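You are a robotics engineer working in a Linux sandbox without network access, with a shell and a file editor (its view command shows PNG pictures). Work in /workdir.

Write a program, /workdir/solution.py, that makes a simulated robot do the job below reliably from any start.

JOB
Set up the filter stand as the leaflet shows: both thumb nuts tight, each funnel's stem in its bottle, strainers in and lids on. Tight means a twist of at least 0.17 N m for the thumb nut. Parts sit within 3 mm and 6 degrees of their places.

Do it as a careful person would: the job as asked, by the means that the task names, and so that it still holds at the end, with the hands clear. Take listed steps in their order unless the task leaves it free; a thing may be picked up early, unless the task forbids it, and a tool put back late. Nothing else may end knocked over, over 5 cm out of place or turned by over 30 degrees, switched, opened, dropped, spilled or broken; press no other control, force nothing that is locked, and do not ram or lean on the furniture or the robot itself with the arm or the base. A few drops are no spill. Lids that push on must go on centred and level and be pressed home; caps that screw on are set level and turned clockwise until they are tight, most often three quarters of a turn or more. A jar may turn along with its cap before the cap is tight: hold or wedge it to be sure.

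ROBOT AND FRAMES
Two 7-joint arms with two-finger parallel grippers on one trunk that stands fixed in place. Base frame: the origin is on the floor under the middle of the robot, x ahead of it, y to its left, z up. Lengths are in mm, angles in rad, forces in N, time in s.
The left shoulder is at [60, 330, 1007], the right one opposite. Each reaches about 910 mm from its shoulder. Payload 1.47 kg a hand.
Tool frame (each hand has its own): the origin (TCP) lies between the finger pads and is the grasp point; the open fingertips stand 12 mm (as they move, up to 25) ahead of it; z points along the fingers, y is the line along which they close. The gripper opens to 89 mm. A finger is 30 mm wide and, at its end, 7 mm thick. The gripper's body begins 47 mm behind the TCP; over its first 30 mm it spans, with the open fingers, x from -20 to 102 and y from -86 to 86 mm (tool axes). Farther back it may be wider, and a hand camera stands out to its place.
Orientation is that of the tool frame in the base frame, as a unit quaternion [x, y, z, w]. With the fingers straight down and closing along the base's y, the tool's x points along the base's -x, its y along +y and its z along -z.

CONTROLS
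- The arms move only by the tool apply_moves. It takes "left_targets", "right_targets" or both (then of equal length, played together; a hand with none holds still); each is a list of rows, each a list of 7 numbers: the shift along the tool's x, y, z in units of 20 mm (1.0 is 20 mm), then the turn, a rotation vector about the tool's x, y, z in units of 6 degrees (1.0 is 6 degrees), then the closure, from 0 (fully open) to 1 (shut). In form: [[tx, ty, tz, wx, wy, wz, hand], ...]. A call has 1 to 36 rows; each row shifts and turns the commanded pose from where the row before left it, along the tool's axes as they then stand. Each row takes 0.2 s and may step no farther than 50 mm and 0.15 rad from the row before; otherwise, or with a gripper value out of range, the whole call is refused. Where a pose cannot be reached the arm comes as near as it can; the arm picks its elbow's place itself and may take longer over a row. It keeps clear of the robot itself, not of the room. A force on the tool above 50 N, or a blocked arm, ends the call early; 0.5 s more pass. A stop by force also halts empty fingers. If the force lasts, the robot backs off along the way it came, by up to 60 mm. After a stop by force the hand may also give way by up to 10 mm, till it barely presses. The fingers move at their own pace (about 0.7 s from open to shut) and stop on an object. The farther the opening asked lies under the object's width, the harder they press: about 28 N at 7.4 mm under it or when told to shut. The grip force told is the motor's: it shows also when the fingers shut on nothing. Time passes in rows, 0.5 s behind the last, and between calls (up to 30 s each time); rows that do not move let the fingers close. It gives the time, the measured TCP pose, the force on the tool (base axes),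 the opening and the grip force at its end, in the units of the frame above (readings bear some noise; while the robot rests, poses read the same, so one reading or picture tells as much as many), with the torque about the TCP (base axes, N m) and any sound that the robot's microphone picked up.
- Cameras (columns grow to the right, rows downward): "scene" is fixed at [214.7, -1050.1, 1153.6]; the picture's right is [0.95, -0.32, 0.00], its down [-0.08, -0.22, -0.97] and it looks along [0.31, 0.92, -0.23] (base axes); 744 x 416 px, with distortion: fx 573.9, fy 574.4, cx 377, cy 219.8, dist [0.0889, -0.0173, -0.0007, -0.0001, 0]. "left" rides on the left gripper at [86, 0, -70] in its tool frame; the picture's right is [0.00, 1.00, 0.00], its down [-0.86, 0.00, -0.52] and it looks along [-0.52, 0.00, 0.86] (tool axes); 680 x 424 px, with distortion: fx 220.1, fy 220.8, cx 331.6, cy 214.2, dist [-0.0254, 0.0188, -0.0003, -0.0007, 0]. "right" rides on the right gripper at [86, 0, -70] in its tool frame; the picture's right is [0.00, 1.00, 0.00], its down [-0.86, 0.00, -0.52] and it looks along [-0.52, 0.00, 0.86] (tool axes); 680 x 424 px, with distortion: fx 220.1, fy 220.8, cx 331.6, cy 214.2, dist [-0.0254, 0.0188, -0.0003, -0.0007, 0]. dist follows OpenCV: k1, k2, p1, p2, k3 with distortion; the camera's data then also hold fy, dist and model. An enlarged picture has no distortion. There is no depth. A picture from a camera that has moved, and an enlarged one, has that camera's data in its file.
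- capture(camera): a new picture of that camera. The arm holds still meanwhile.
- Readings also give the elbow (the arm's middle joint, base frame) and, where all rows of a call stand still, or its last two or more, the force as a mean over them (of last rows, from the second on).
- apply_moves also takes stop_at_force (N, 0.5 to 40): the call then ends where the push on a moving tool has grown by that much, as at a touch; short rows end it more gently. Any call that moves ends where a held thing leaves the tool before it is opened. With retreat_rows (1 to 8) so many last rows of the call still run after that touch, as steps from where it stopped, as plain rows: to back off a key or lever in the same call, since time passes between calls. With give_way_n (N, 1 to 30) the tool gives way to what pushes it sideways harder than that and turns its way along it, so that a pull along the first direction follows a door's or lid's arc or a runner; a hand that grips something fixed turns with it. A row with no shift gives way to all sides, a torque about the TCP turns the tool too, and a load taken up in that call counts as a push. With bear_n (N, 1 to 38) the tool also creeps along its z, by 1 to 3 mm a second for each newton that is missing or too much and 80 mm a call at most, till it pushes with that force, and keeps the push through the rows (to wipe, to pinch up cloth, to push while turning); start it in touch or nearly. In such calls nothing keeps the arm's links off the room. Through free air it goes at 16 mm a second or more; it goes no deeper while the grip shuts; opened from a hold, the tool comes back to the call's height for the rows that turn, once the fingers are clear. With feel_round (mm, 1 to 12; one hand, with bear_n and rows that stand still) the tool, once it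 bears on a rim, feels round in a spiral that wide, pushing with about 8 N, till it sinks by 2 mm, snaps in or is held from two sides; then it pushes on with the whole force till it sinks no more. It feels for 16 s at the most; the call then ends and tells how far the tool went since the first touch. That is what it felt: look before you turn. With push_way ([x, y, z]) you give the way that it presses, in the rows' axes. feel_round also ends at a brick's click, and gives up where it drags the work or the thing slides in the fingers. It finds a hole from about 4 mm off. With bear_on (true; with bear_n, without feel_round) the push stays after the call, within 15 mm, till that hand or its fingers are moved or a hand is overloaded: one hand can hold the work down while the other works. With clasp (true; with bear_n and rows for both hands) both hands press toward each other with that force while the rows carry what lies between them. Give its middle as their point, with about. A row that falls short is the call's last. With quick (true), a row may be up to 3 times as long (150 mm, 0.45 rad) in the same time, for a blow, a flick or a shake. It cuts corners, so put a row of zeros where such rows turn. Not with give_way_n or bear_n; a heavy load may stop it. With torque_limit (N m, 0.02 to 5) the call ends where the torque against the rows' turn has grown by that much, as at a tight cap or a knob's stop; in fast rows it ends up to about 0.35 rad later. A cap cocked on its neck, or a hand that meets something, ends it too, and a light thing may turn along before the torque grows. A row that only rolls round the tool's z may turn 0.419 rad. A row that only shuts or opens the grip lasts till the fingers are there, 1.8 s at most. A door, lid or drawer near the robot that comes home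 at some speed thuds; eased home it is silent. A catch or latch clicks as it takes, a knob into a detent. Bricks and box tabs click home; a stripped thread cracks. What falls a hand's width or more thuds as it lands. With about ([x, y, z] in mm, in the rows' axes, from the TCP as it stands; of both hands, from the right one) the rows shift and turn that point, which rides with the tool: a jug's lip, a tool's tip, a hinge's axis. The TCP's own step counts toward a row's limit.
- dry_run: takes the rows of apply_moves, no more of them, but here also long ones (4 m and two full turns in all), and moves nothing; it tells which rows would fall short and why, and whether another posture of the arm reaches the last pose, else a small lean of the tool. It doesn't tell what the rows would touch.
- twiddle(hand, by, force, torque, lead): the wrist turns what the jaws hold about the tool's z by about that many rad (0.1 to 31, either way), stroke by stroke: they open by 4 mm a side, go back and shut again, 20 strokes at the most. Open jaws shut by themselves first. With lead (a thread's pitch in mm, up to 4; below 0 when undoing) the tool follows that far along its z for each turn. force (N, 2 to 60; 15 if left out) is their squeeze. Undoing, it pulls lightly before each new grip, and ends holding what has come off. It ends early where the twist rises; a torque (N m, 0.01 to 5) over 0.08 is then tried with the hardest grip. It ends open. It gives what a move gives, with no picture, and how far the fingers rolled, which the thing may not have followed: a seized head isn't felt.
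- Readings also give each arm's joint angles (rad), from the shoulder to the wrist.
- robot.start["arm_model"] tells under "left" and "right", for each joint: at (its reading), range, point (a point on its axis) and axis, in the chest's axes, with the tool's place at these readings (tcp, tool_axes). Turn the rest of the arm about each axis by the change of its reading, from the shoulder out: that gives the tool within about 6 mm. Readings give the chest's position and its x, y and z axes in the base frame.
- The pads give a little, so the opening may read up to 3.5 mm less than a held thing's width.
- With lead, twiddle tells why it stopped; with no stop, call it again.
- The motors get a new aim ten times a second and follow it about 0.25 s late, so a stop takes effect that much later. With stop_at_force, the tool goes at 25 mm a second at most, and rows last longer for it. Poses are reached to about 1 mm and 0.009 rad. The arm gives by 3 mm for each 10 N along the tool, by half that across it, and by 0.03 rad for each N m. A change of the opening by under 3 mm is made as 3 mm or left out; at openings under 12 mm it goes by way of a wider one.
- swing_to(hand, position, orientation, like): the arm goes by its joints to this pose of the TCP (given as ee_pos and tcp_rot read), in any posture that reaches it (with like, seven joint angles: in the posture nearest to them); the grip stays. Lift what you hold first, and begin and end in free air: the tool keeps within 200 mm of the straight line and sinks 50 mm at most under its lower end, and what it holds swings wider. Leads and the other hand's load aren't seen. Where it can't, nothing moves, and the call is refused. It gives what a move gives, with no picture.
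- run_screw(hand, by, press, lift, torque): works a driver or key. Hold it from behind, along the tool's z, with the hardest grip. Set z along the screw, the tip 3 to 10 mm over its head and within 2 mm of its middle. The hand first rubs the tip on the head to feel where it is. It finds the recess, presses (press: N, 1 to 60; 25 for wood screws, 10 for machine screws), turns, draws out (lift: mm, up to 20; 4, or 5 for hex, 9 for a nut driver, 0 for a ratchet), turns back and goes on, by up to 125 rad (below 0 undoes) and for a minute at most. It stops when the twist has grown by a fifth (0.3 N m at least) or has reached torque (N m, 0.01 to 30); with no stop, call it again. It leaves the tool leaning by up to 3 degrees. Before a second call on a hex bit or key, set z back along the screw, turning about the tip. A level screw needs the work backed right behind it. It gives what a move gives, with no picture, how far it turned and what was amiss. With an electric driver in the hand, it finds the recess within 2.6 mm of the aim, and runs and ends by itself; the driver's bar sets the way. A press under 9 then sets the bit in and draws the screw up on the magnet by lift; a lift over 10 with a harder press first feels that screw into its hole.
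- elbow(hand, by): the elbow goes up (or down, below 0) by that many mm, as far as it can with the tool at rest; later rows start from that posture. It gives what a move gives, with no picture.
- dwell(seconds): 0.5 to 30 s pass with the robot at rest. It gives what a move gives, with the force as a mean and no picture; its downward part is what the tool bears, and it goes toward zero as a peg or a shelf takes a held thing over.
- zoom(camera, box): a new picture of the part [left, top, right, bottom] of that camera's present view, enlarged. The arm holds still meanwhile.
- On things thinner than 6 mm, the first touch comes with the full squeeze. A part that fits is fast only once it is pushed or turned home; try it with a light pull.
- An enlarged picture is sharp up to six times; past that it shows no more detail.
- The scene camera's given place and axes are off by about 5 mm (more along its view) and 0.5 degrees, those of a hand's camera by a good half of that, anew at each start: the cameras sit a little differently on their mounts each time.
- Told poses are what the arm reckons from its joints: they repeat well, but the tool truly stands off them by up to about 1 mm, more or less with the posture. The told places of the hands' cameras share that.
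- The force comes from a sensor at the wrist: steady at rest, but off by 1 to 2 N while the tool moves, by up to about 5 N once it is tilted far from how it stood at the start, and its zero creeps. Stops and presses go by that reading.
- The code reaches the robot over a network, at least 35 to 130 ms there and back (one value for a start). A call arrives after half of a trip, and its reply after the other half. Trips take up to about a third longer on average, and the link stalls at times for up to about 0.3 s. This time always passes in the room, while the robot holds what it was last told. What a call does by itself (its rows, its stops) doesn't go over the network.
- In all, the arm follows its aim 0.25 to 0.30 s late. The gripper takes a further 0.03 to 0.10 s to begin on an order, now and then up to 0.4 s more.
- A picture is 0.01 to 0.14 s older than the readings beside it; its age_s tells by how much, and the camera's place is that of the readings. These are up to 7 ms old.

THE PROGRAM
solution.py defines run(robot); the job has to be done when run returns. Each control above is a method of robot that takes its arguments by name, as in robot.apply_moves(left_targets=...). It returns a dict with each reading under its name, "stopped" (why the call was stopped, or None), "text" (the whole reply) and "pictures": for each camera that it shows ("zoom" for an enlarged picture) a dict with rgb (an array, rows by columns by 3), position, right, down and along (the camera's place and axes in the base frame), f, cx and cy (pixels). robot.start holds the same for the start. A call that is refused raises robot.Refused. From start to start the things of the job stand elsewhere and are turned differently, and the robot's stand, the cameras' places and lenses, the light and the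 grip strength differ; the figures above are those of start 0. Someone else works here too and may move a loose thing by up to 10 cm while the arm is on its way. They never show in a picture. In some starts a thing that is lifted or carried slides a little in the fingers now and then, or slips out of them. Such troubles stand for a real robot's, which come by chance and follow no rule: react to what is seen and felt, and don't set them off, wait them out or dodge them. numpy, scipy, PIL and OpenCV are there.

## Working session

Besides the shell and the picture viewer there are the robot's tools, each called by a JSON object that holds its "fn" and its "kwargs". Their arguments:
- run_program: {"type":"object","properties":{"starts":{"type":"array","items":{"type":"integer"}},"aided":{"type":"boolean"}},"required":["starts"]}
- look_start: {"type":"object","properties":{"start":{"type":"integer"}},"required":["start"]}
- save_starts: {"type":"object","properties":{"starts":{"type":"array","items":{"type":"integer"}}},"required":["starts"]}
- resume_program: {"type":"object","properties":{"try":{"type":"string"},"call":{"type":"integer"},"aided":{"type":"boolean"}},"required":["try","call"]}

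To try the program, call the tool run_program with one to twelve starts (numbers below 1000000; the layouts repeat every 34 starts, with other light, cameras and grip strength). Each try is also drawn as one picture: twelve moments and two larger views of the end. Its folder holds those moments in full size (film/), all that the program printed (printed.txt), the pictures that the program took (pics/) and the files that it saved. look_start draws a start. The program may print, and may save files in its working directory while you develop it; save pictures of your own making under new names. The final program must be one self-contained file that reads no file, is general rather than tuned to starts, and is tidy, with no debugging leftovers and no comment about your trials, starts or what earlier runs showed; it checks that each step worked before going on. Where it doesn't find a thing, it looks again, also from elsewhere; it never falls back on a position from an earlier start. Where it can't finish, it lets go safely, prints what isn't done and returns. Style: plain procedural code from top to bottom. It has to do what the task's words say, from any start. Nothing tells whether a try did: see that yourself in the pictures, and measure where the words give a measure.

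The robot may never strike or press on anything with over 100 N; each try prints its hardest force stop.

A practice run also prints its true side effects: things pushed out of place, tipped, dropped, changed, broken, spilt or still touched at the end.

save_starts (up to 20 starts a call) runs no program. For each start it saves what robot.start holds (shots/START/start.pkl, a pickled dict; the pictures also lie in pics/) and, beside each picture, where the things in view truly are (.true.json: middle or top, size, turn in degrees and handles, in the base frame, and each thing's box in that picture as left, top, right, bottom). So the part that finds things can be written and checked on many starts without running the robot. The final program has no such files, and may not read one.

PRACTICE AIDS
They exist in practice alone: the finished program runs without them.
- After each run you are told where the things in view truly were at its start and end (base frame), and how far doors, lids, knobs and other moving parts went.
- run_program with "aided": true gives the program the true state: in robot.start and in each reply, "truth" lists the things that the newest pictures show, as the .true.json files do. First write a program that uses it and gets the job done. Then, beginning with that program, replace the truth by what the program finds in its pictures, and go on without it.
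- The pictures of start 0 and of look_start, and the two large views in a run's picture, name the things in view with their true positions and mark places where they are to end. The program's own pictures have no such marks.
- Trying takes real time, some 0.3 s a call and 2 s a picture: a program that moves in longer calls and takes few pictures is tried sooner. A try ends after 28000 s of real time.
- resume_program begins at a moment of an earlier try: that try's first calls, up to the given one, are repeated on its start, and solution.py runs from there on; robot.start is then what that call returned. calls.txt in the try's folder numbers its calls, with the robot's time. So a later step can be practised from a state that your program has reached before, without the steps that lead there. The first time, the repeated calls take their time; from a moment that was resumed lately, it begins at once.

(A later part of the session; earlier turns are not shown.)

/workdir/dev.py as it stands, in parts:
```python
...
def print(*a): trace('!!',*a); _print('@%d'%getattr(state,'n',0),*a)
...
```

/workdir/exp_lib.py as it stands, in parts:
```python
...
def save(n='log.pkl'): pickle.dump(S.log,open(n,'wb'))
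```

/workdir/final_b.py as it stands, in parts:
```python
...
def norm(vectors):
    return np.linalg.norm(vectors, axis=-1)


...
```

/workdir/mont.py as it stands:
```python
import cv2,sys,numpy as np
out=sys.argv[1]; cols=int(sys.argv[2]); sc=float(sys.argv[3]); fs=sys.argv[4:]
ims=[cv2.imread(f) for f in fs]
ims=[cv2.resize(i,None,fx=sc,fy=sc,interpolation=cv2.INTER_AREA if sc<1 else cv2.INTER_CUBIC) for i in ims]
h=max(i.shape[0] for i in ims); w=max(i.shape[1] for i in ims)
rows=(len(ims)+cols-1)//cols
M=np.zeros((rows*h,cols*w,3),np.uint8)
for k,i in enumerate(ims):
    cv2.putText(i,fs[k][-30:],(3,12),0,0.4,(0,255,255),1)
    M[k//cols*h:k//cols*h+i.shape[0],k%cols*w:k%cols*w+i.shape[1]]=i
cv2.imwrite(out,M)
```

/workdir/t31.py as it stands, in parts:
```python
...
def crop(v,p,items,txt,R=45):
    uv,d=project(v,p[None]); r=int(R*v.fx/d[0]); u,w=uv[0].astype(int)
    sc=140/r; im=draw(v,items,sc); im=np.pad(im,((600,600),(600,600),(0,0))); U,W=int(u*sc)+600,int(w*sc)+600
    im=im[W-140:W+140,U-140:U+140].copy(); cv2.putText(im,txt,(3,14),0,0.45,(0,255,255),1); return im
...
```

View /workdir/v/a.png

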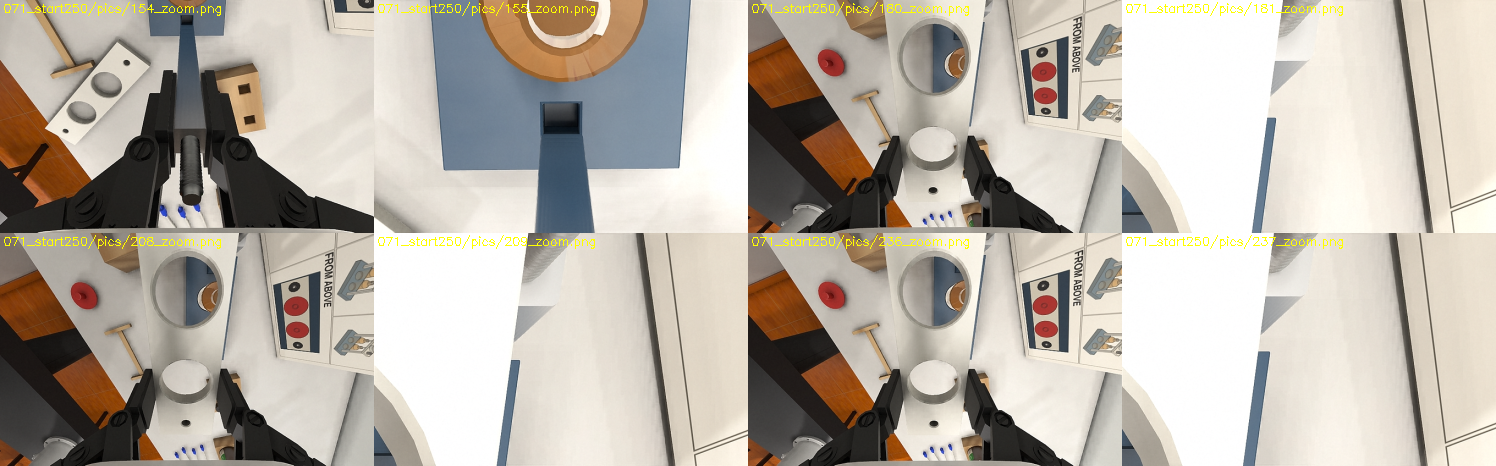

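{"fn": "run_program", "kwargs": {"starts": [252,253,254,255,256,257]}}

```text
start 252: the program ran to its end; ended at 1248 s after 733 calls; force stops 0; side effects: none; picture: runs/072_start252/film.png
truly, at the start (base frame, mm): filter stand base middle [569.0, 95.0, 752.0], turned 93.0 degrees; funnel bridge middle [445.0, 95.0, 756.0], turned -75.0 degrees; square post middle [706.0, -116.0, 831.0], turned -90.0 degrees; catch bottle middle [674.0, -39.0, 786.0], turned 18.0 degrees; plastic funnel middle [650.0, 340.0, 791.0], turned -90.0 degrees; cone strainer middle [610.0, 456.0, 765.0], turned -163.0 degrees; strainer lid middle [419.0, 412.0, 754.0], turned 39.0 degrees; square post middle [707.0, -176.0, 831.0], turned -90.0 degrees; catch bottle middle [518.0, -130.0, 786.0], turned 112.0 degrees; plastic funnel middle [374.0, 318.0, 781.0], turned -63.0 degrees; cone strainer middle [570.0, 260.0, 803.0], turned -90.0 degrees; strainer lid middle [481.0, 285.0, 754.0], turned 121.0 degrees; thumb nut middle [659.0, -116.0, 772.0], turned -90.0 degrees; thumb nut middle [660.0, -176.0, 772.0], turned -90.0 degrees; tube connector middle [420.0, -413.0, 746.0], turned 180.0 degrees; tube connector middle [457.0, -391.0, 746.0], turned 180.0 degrees
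truly, at the end (base frame, mm): filter stand base middle [569.0, 95.0, 752.0], turned 93.0 degrees; funnel bridge middle [568.0, 95.0, 899.0], turned -87.0 degrees; square post middle [573.0, 7.0, 831.0], turned -88.0 degrees; catch bottle middle [571.0, 59.0, 804.0], turned -24.0 degrees; plastic funnel middle [571.0, 59.0, 878.0], turned -178.0 degrees; cone strainer middle [568.0, 131.0, 904.0], turned -136.0 degrees; strainer lid middle [568.0, 130.0, 938.0], turned 24.0 degrees; square post middle [565.0, 183.0, 831.0], turned 1.0 degrees; catch bottle middle [568.0, 130.0, 804.0], turned 110.0 degrees; plastic funnel middle [567.0, 131.0, 878.0], turned -171.0 degrees; cone strainer middle [571.0, 59.0, 904.0], turned 179.0 degrees; strainer lid middle [571.0, 59.0, 938.0], turned 99.0 degrees; thumb nut middle [573.0, 7.0, 911.0], turned -56.0 degrees; thumb nut middle [565.0, 182.0, 911.0], turned -38.0 degrees; tube connector middle [420.0, -413.0, 746.0], turned 180.0 degrees; tube connector middle [457.0, -391.0, 746.0], turned 180.0 degrees
With a nut: the nut does not go into its place.
With a lid: the lid is not where it was seen.
The filter stand is set up.

start 253: the program ran to its end; ended at 984 s after 593 calls; force stops 0; side effects: none; picture: runs/072_start253/film.png
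truly, at the start (base frame, mm): filter stand base middle [614.0, -93.0, 752.0], turned 85.0 degrees; funnel bridge middle [486.0, -27.0, 756.0], turned -102.0 degrees; square post middle [756.0, -282.0, 831.0], turned -102.0 degrees; catch bottle middle [483.0, -295.0, 786.0], turned 18.0 degrees; plastic funnel middle [698.0, 341.0, 781.0], turned 100.0 degrees; cone strainer middle [616.0, 339.0, 765.0], turned -90.0 degrees; strainer lid middle [527.0, 219.0, 754.0], turned -98.0 degrees; square post middle [744.0, -341.0, 831.0], turned -102.0 degrees; catch bottle middle [493.0, -182.0, 786.0], turned 8.0 degrees; plastic funnel middle [724.0, -17.0, 781.0], turned 25.0 degrees; cone strainer middle [620.0, 160.0, 803.0], turned -90.0 degrees; strainer lid middle [435.0, 131.0, 754.0], turned -94.0 degrees; thumb nut middle [710.0, -272.0, 772.0], turned -102.0 degrees; thumb nut middle [698.0, -331.0, 772.0], turned -102.0 degrees; bridge rest middle [486.0, -27.0, 745.0], turned -102.0 degrees; tube connector middle [470.0, -513.0, 746.0], turned 180.0 degrees
truly, at the end (base frame, mm): filter stand base middle [614.0, -93.0, 752.0], turned 85.0 degrees; funnel bridge middle [614.0, -92.0, 899.0], turned -95.0 degrees; square post middle [622.0, -5.0, 831.0], turned -95.0 degrees; catch bottle middle [611.0, -129.0, 804.0], turned 53.0 degrees; plastic funnel middle [611.0, -129.0, 878.0], turned -39.0 degrees; cone strainer middle [611.0, -128.0, 904.0], turned -45.0 degrees; strainer lid middle [612.0, -128.0, 938.0], turned -78.0 degrees; square post middle [606.0, -181.0, 831.0], turned -98.0 degrees; catch bottle middle [618.0, -57.0, 804.0], turned -38.0 degrees; plastic funnel middle [618.0, -56.0, 878.0], turned 93.0 degrees; cone strainer middle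 [618.0, -57.0, 904.0], turned -125.0 degrees; strainer lid middle [618.0, -56.0, 938.0], turned -149.0 degrees; thumb nut middle [622.0, -5.0, 911.0], turned -49.0 degrees; thumb nut middle [606.0, -181.0, 911.0], turned -48.0 degrees; tube connector middle [470.0, -513.0, 746.0], turned 180.0 degrees; tube connector middle [507.0, -491.0, 746.0], turned 180.0 degrees
The filter stand is set up.

start 254: the program ran to its end; ended at 1160 s after 685 calls; force stops 0; side effects: none; picture: runs/072_start254/film.png
truly, at the start (base frame, mm): filter stand base middle [686.0, -59.0, 752.0], turned 80.0 degrees; funnel bridge middle [425.0, -13.0, 756.0], turned -91.0 degrees; square post middle [727.0, -220.0, 831.0], turned -87.0 degrees; catch bottle middle [556.0, -172.0, 786.0], turned -107.0 degrees; plastic funnel middle [777.0, 319.0, 781.0], turned -9.0 degrees; cone strainer middle [480.0, 237.0, 765.0], turned -125.0 degrees; strainer lid middle [539.0, 341.0, 754.0], turned -1.0 degrees; square post middle [730.0, -280.0, 831.0], turned -87.0 degrees; catch bottle middle [584.0, -307.0, 786.0], turned -43.0 degrees; plastic funnel middle [650.0, 160.0, 791.0], turned -90.0 degrees; cone strainer middle [732.0, 169.0, 765.0], turned -175.0 degrees; strainer lid middle [385.0, 245.0, 754.0], turned 22.0 degrees; thumb nut middle [680.0, -222.0, 772.0], turned -87.0 degrees; thumb nut middle [683.0, -282.0, 772.0], turned -87.0 degrees; citrus feed bottle middle [625.0, -505.0, 795.0], turned -90.0 degrees; post block middle [706.0, -251.0, 756.0], turned -87.0 degrees
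truly, at the end (base frame, mm): filter stand base middle [686.0, -59.0, 752.0], turned 80.0 degrees; funnel bridge middle [687.0, -58.0, 899.0], turned -100.0 degrees; square post middle [701.0, 28.0, 831.0], turned -11.0 degrees; catch bottle middle [693.0, -23.0, 804.0], turned -91.0 degrees; plastic funnel middle [680.0, -94.0, 878.0], turned -57.0 degrees; cone strainer middle [680.0, -93.0, 904.0], turned -109.0 degrees; strainer lid middle [694.0, -23.0, 938.0], turned 34.0 degrees; square post middle [671.0, -146.0, 831.0], turned -12.0 degrees; catch bottle middle [680.0, -94.0, 804.0], turned 36.0 degrees; plastic funnel middle [692.0, -23.0, 878.0], turned -53.0 degrees; cone strainer middle [692.0, -23.0, 904.0], turned 147.0 degrees; strainer lid middle [681.0, -93.0, 938.0], turned -19.0 degrees; thumb nut middle [701.0, 28.0, 911.0], turned -52.0 degrees; thumb nut middle [671.0, -146.0, 911.0], turned -45.0 degrees; tube connector middle [420.0, -513.0, 746.0], turned 180.0 degrees; tube connector middle [457.0, -491.0, 746.0], turned 180.0 degrees
The filter stand is set up.

start 255: the program ran to its end; ended at 1123 s after 634 calls; force stops 0; side effects: none; picture: runs/072_start255/film.png
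truly, at the start (base frame, mm): filter stand base middle [669.0, 3.0, 752.0], turned 106.0 degrees; funnel bridge middle [427.0, 30.0, 756.0], turned -95.0 degrees; square post middle [686.0, -178.0, 831.0], turned -101.0 degrees; catch bottle middle [520.0, -77.0, 786.0], turned -145.0 degrees; plastic funnel middle [693.0, 409.0, 781.0], turned 66.0 degrees; cone strainer middle [560.0, 258.0, 803.0], turned -92.0 degrees; strainer lid middle [391.0, 226.0, 754.0], turned -87.0 degrees; square post middle [675.0, -237.0, 831.0], turned -101.0 degrees; catch bottle middle [521.0, -339.0, 786.0], turned 180.0 degrees; plastic funnel middle [529.0, 416.0, 781.0], turned -61.0 degrees; cone strainer middle [536.0, 55.0, 765.0], turned -63.0 degrees; strainer lid middle [467.0, 234.0, 754.0], turned 172.0 degrees; thumb nut middle [640.0, -169.0, 772.0], turned -101.0 degrees; thumb nut middle [628.0, -228.0, 772.0], turned -101.0 degrees; bridge rest middle [450.0, 50.0, 745.0], turned -90.0 degrees; funnel rack middle [598.0, 217.0, 779.0], turned -92.0 degrees
truly, at the end (base frame, mm): filter stand base middle [669.0, 3.0, 752.0], turned 105.0 degrees; funnel bridge middle [669.0, 4.0, 899.0], turned -74.0 degrees; square post middle [693.0, -82.0, 831.0], turned -165.0 degrees; catch bottle middle [680.0, -31.0, 804.0], turned -120.0 degrees; plastic funnel middle [679.0, -31.0, 878.0], turned 12.0 degrees; cone strainer middle [660.0, 40.0, 904.0], turned -106.0 degrees; strainer lid middle [660.0, 39.0, 938.0], turned -56.0 degrees; square post middle [646.0, 88.0, 831.0], turned -77.0 degrees; catch bottle middle [660.0, 38.0, 804.0], turned -94.0 degrees; plastic funnel middle [660.0, 39.0, 878.0], turned -109.0 degrees; cone strainer middle [678.0,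 -30.0, 904.0], turned -85.0 degrees; strainer lid middle [679.0, -30.0, 938.0], turned -158.0 degrees; thumb nut middle [693.0, -82.0, 911.0], turned -67.0 degrees; thumb nut middle [646.0, 88.0, 911.0], turned -12.0 degrees; tube connector middle [420.0, -413.0, 746.0], turned 180.0 degrees; tube connector middle [457.0, -391.0, 746.0], turned 180.0 degrees
The filter stand is set up.

start 256: the program ran to its end; ended at 1272 s after 816 calls; force stops 0; side effects: none; picture: runs/072_start256/film.png
truly, at the start (base frame, mm): filter stand base middle [630.0, 87.0, 752.0], turned -168.0 degrees; funnel bridge middle [423.0, 31.0, 755.0], turned -65.0 degrees; square post middle [659.0, -162.0, 831.0], turned -121.0 degrees; catch bottle middle [479.0, -299.0, 786.0], turned 131.0 degrees; plastic funnel middle [776.0, 334.0, 781.0], turned -25.0 degrees; cone strainer middle [367.0, 291.0, 765.0], turned 87.0 degrees; strainer lid middle [450.0, 216.0, 754.0], turned -180.0 degrees; square post middle [628.0, -213.0, 831.0], turned -121.0 degrees; catch bottle middle [742.0, -291.0, 786.0], turned 90.0 degrees; plastic funnel middle [650.0, 210.0, 791.0], turned -90.0 degrees; cone strainer middle [657.0, 394.0, 765.0], turned -3.0 degrees; strainer lid middle [479.0, 346.0, 754.0], turned 115.0 degrees; thumb nut middle [619.0, -137.0, 772.0], turned -121.0 degrees; thumb nut middle [588.0, -189.0, 772.0], turned -121.0 degrees; funnel rack middle [610.0, 250.0, 779.0], turned -90.0 degrees; bridge rest middle [450.0, 0.0, 745.0], turned -90.0 degrees
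truly, at the end (base frame, mm): filter stand base middle [630.0, 87.0, 752.0], turned -168.0 degrees; funnel bridge middle [629.0, 87.0, 899.0], turned 12.0 degrees; square post middle [716.0, 105.0, 831.0], turned -78.0 degrees; catch bottle middle [596.0, 80.0, 804.0], turned 177.0 degrees; plastic funnel middle [594.0, 79.0, 878.0], turned -13.0 degrees; cone strainer middle [594.0, 79.0, 904.0], turned 79.0 degrees; strainer lid middle [664.0, 94.0, 938.0], turned -149.0 degrees; square post middle [544.0, 69.0, 831.0], turned -81.0 degrees; catch bottle middle [665.0, 95.0, 804.0], turned 138.0 degrees; plastic funnel middle [664.0, 94.0, 878.0], turned -67.0 degrees; cone strainer middle [664.0, 93.0, 904.0], turned -112.0 degrees; strainer lid middle [594.0, 79.0, 938.0], turned 82.0 degrees; thumb nut middle [716.0, 105.0, 911.0], turned -82.0 degrees; thumb nut middle [544.0, 69.0, 911.0], turned -81.0 degrees; tube connector middle [420.0, -463.0, 746.0], turned 180.0 degrees; tube connector middle [457.0, -441.0, 746.0], turned 180.0 degrees
The filter stand is set up.

start 257: the program ran to its end; ended at 1126 s after 674 calls; force stops 0; side effects: none; picture: runs/072_start257/film.png
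truly, at the start (base frame, mm): filter stand base middle [618.0, -95.0, 752.0], turned 161.0 degrees; funnel bridge middle [421.0, -52.0, 756.0], turned -101.0 degrees; square post middle [688.0, -229.0, 831.0], turned -56.0 degrees; catch bottle middle [403.0, -232.0, 786.0], turned 134.0 degrees; plastic funnel middle [510.0, 382.0, 781.0], turned 17.0 degrees; cone strainer middle [428.0, 114.0, 765.0], turned -111.0 degrees; strainer lid middle [465.0, 241.0, 754.0], turned -83.0 degrees; square post middle [721.0, -279.0, 831.0], turned -56.0 degrees; catch bottle middle [525.0, -329.0, 786.0], turned -36.0 degrees; plastic funnel middle [802.0, 292.0, 781.0], turned -71.0 degrees; cone strainer middle [539.0, 44.0, 765.0], turned 5.0 degrees; strainer lid middle [729.0, 63.0, 754.0], turned -108.0 degrees; thumb nut middle [649.0, -256.0, 772.0], turned -56.0 degrees; thumb nut middle [682.0, -306.0, 772.0], turned -56.0 degrees; post block middle [686.0, -267.0, 756.0], turned -56.0 degrees; funnel rack middle [610.0, 200.0, 779.0], turned -90.0 degrees
truly, at the end (base frame, mm): filter stand base middle [618.0, -95.0, 752.0], turned 161.0 degrees; funnel bridge middle [618.0, -95.0, 899.0], turned 161.0 degrees; square post middle [702.0, -123.0, 831.0], turned 160.0 degrees; catch bottle middle [585.0, -83.0, 804.0], turned -169.0 degrees; plastic funnel middle [585.0, -83.0, 878.0], turned -22.0 degrees; cone strainer middle [585.0, -84.0, 904.0], turned -138.0 degrees; strainer lid middle [584.0, -83.0, 938.0], turned -112.0 degrees; square post middle [535.0, -66.0, 831.0], turned -112.0 degrees; catch bottle middle [653.0, -106.0, 804.0], turned -6.0 degrees; plastic funnel middle [652.0, -106.0, 878.0], turned -92.0 degrees; cone strainer middle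 [652.0, -106.0, 904.0], turned -45.0 degrees; strainer lid middle [652.0, -106.0, 938.0], turned -176.0 degrees; thumb nut middle [702.0, -123.0, 911.0], turned -12.0 degrees; thumb nut middle [535.0, -66.0, 911.0], turned -3.0 degrees; tube connector middle [457.0, -491.0, 746.0], turned 180.0 degrees; tube connector middle [420.0, -513.0, 746.0], turned 180.0 degrees
The filter stand is set up.
```

```bash
cd /workdir && cat > t78.py <<'EOF'
import numpy as np
D={241:((637,29,67),dict(br=[(637,30)],po=[(671,110),(602,-52)],nu=[(671,110),(602,-51)],bo=[(651,61),(622,-4)],fu=[(622,-4),(652,62)],st=[(622,-4),(652,62)],li=[(623,-4),(652,62)])),
247:((597,-3,111),dict(br=[(597,-3)],po=[(628,-85),(565,80)],nu=[(628,-85),(565,80)],bo=[(585,32),(611,-35)],fu=[(610,-36),(584,30)],st=[(584,30),(610,-37)],li=[(611,-36),(585,31)])),
248:((617,200,175),dict(br=[(617,200)],po=[(705,193),(529,207)],nu=[(705,193),(529,207)],bo=[(653,197),(581,203)],fu=[(581,203),(652,197)],st=[(581,204),(653,197)],li=[(582,203),(653,196)])),
249:((574,-29,-76),dict(br=[(573,-28)],po=[(595,-114),(552,56)],nu=[(595,-114),(552,56)],bo=[(583,-63),(565,6)],fu=[(564,6),(582,-63)],st=[(564,6),(582,-63)],li=[(565,6),(583,-63)])),
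250:((714,-13,-107),dict(br=[(714,-12)],po=[(740,71),(687,-97)],nu=[(740,71),(687,-97)],bo=[(704,-46),(725,22)],fu=[(703,-47),(725,21)],st=[(726,21),(703,-47)],li=[(703,-47),(726,21)])),
251:((698,-39,-102),dict(br=[(698,-39)],po=[(716,47),(680,-125)],nu=[(716,47),(680,-125)],bo=[(706,-4),(691,-74)],fu=[(691,-74),(705,-3)],st=[(691,-74),(705,-3)],li=[(692,-74),(705,-3)])),
252:((569,95,93),dict(br=[(568,95)],po=[(573,7),(565,183)],nu=[(573,7),(565,182)],bo=[(571,59),(568,130)],fu=[(571,59),(567,131)],st=[(568,131),(571,59)],li=[(568,130),(571,59)])),
253:((614,-93,85),dict(br=[(614,-92)],po=[(622,-5),(606,-181)],nu=[(622,-5),(606,-181)],bo=[(611,-129),(618,-57)],fu=[(611,-129),(618,-56)],st=[(611,-128),(618,-57)],li=[(612,-128),(618,-56)])),
254:((686,-59,80),dict(br=[(687,-58)],po=[(701,28),(671,-146)],nu=[(701,28),(671,-146)],bo=[(693,-23),(680,-94)],fu=[(680,-94),(692,-23)],st=[(680,-93),(692,-23)],li=[(694,-23),(681,-93)])),
255:((669,3,105),dict(br=[(669,4)],po=[(693,-82),(646,88)],nu=[(693,-82),(646,88)],bo=[(680,-31),(660,38)],fu=[(679,-31),(660,39)],st=[(660,40),(678,-30)],li=[(660,39),(679,-30)])),
256:((630,87,-168),dict(br=[(629,87)],po=[(716,105),(544,69)],nu=[(716,105),(544,69)],bo=[(596,80),(665,95)],fu=[(594,79),(664,94)],st=[(594,79),(664,93)],li=[(664,94),(594,79)])),
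257:((618,-95,161),dict(br=[(618,-95)],po=[(702,-123),(535,-66)],nu=[(702,-123),(535,-66)],bo=[(585,-83),(653,-106)],fu=[(585,-83),(652,-106)],st=[(585,-84),(652,-106)],li=[(584,-83),(652,-106)]))}
for s,((x,y,a),P) in D.items():
    u=np.array([np.cos(np.radians(a)),np.sin(np.radians(a))]); out={}
    for k,ps in P.items():
        r={'br':0,'po':88,'nu':88}.get(k,36)
        out[k]=round(max(min(np.linalg.norm(np.array(p)-(x,y)-g*r*u) for g in(1,-1)) for p in ps),1)
    print(s,out)
EOF
python3 t78.py; python3 - <<'EOF'
from PIL import Image, ImageDraw
import glob
fs=sorted(glob.glob('/workdir/runs/07[12]_start*'))
W=Image.new('RGB',(4*380,3*330))
for i,f in enumerate(fs):
    im=Image.open(sorted(glob.glob(f+'/film/*.png'))[-1]).convert('RGB'); w,h=im.size
    im=im.crop((int(w*.27),int(h*.12),int(w*.77),int(h*.88))).resize((380,330)); ImageDraw.Draw(im).text((4,4),f[-3:],fill=(255,0,0)); W.paste(im,(i%4*380,i//4*330))
W.save('/workdir/v/ends_b.png')
EOF
grep -n "dwell" runs/072_start252/calls.txt | head -40 | tr '\n' ';'; ls runs/072_start252/pics | grep png | sed -n 45,100p | tr '\n' ' '; md5sum solution.py final_b.py runs/07[12]_start*/solution.py | cut -c1-32 | sort | uniq -c
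```

```text
241 {'br': np.float64(1.0), 'po': np.float64(0.6), 'nu': np.float64(1.2), 'bo': np.float64(1.1), 'fu': np.float64(0.9), 'st': np.float64(0.9), 'li': np.float64(0.9)}
247 {'br': np.float64(0.0), 'po': np.float64(1.0), 'nu': np.float64(1.0), 'bo': np.float64(1.9), 'fu': np.float64(0.6), 'st': np.float64(0.6), 'li': np.float64(1.3)}
248 {'br': np.float64(0.0), 'po': np.float64(0.7), 'nu': np.float64(0.7), 'bo': np.float64(0.2), 'fu': np.float64(0.9), 'st': np.float64(0.9), 'li': np.float64(0.9)}
249 {'br': np.float64(1.4), 'po': np.float64(0.8), 'nu': np.float64(0.8), 'bo': np.float64(1.0), 'fu': np.float64(1.3), 'st': np.float64(1.3), 'li': np.float64(1.0)}
250 {'br': np.float64(1.0), 'po': np.float64(1.3), 'nu': np.float64(1.3), 'bo': np.float64(1.5), 'fu': np.float64(0.6), 'st': np.float64(1.5), 'li': np.float64(1.5)}
251 {'br': np.float64(0.0), 'po': np.float64(0.3), 'nu': np.float64(0.3), 'bo': np.float64(0.6), 'fu': np.float64(0.9), 'st': np.float64(0.9), 'li': np.float64(1.5)}
252 {'br': np.float64(1.0), 'po': np.float64(0.6), 'nu': np.float64(1.1), 'bo': np.float64(1.3), 'fu': np.float64(0.1), 'st': np.float64(0.9), 'li': np.float64(1.3)}
253 {'br': np.float64(1.0), 'po': np.float64(0.5), 'nu': np.float64(0.5), 'bo': np.float64(0.9), 'fu': np.float64(1.4), 'st': np.float64(0.9), 'li': np.float64(1.4)}
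254 {'br': np.float64(1.4), 'po': np.float64(0.4), 'nu': np.float64(0.4), 'bo': np.float64(0.9), 'fu': np.float64(0.6), 'st': np.float64(1.5), 'li': np.float64(1.9)}
255 {'br': np.float64(1.0), 'po': np.float64(1.2), 'nu': np.float64(1.2), 'bo': np.float64(1.9), 'fu': np.float64(1.3), 'st': np.float64(2.2), 'li': np.float64(1.9)}
256 {'br': np.float64(1.0), 'po': np.float64(0.3), 'nu': np.float64(0.3), 'bo': np.float64(1.3), 'fu': np.float64(1.3), 'st': np.float64(1.9), 'li': np.float64(1.3)}
257 {'br': np.float64(0.0), 'po': np.float64(1.0), 'nu': np.float64(1.0), 'bo': np.float64(1.2), 'fu': np.float64(1.1), 'st': np.float64(1.3), 'li': np.float64(0.7)}
181:181 266.8 s dwell;184:184 272.5 s dwell;334:334 568.0 s dwell;337:337 573.5 s dwell;344:344 580.0 s dwell;347:347 585.9 s dwell;351:351 590.8 s dwell;354:354 596.3 s dwell;356:356 599.0 s dwell;359:359 604.6 s dwell;361:361 607.2 s dwell;364:364 613.8 s dwell;371:371 621.3 s dwell;374:374 626.8 s dwell;376:376 629.5 s dwell;379:379 635.3 s dwell;381:381 637.9 s dwell;384:384 642.9 s dwell;386:386 645.5 s dwell;389:389 650.6 s dwell;391:391 653.2 s dwell;394:394 659.0 s dwell;430:430 714.7 s dwell;158_zoom.png 168_zoom.png 171_zoom.png 176_zoom.png 177_zoom.png 186_zoom.png 193_zoom.png 196_zoom.png 206_zoom.png 207_zoom.png 208_zoom.png 362_zoom.png 364_zoom.png 367_zoom.png 374_zoom.png 375_zoom.png 376_zoom.png 384_zoom.png 385_zoom.png 386_zoom.png 412_zoom.png 413_zoom.png 414_zoom.png 453_zoom.png 455_zoom.png 462_zoom.png 465_zoom.png 472_zoom.png 473_zoom.png 474_zoom.png 633_zoom.png 637_zoom.png 640_zoom.png 644_zoom.png 645_zoom.png 654_zoom.png 655_zoom.png 661_zoom.png 664_zoom.png 671_zoom.png 672_zoom.png 681_zoom.png 682_zoom.png 684_zoom.png 687_zoom.png 694_zoom.png 695_zoom.png 696_zoom.png 706_zoom.png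 707_zoom.png 709_zoom.png 712_zoom.png 716_zoom.png 717_zoom.png 718_zoom.png 727_zoom.png      14 b3f6e3d8d88c1f4740c73762d9b54bb7
```

View /workdir/v/ends_b.png

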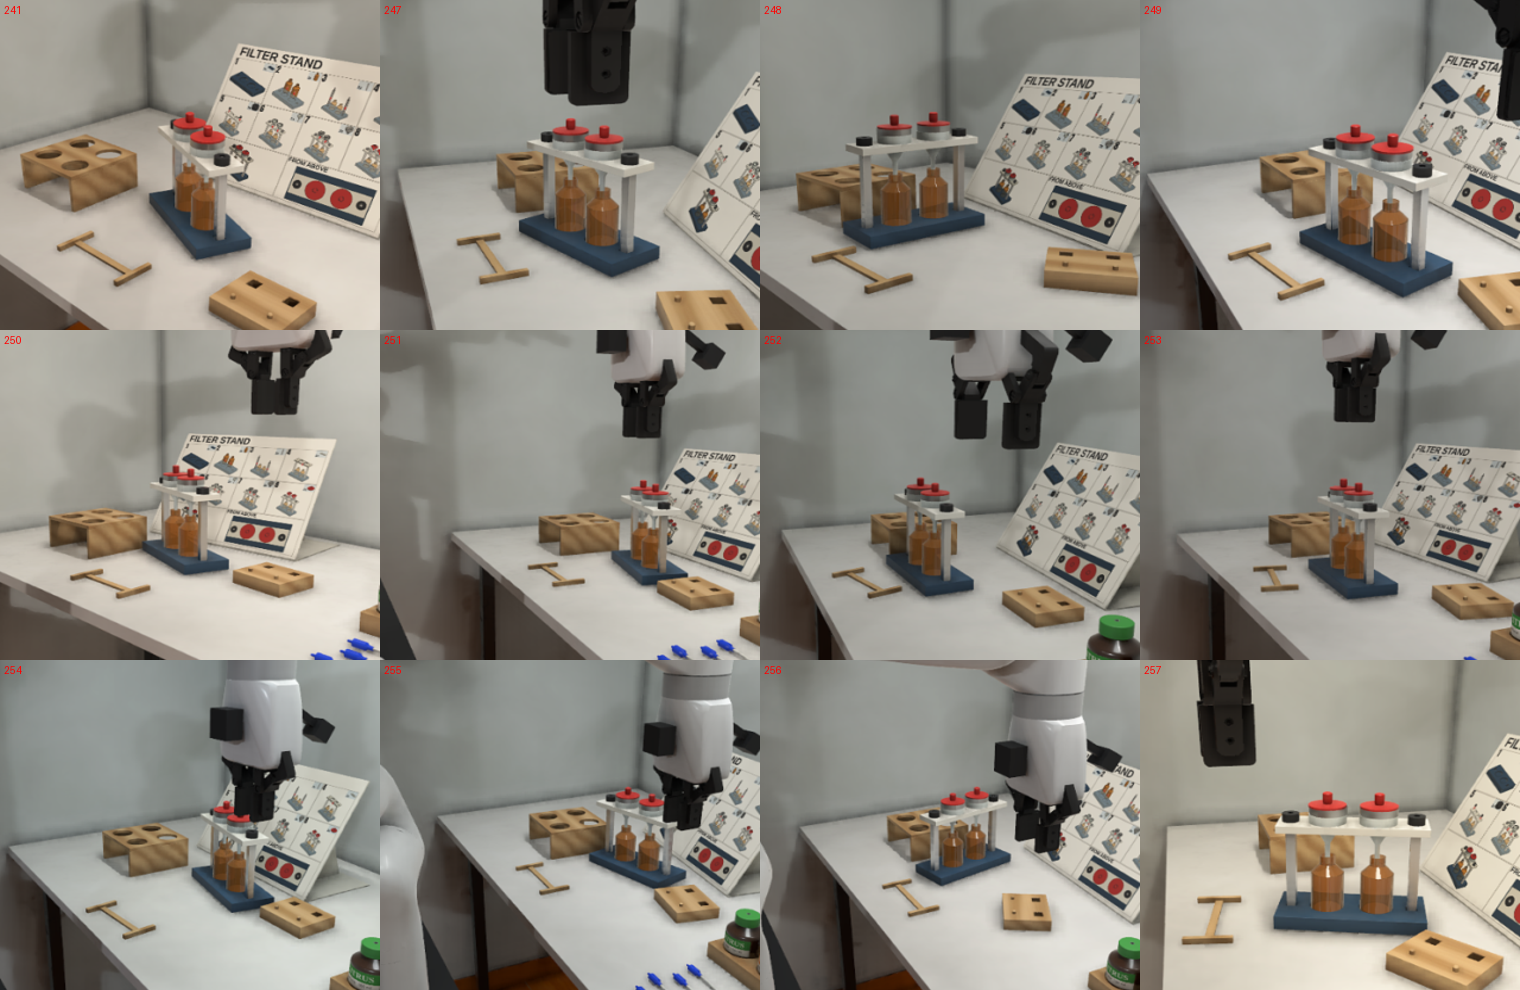

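```bash
cd /workdir && P=runs/072_start252/pics; python3 mont.py v/a.png 4 0.55 $P/367_zoom.png $P/374_zoom.png $P/375_zoom.png $P/376_zoom.png $P/384_zoom.png $P/386_zoom.png $P/412_zoom.png $P/414_zoom.png $P/453_zoom.png $P/465_zoom.png $P/472_zoom.png $P/474_zoom.png; python3 lint.py; grep -nE "open\(|import |truth|pickle" solution.py
```

```text
6:import collections
7:import functools
8:import itertools
9:import operator
10:from types import SimpleNamespace
12:import cv2
13:import numpy as np
14:from scipy import ndimage
15:from scipy.spatial import distance
16:from scipy.spatial.transform import Rotation
```

View /workdir/v/a.png

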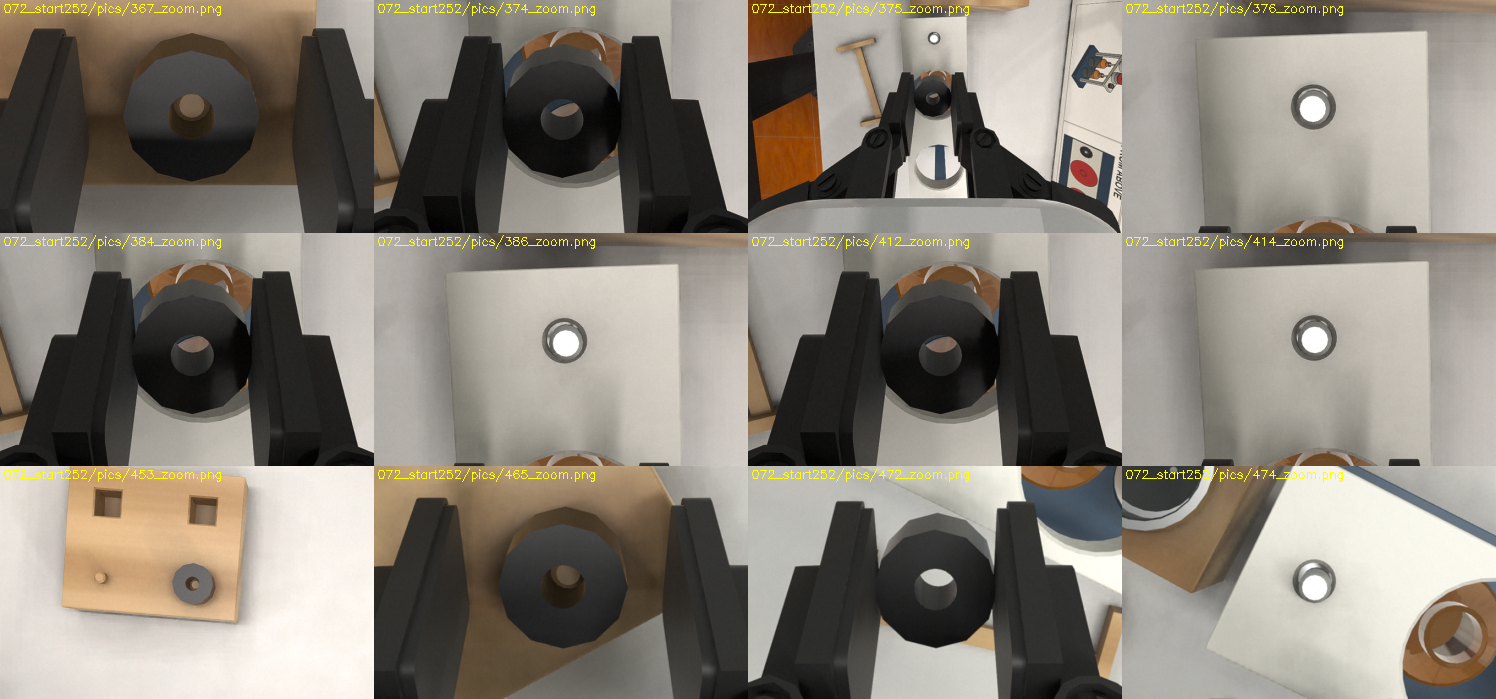

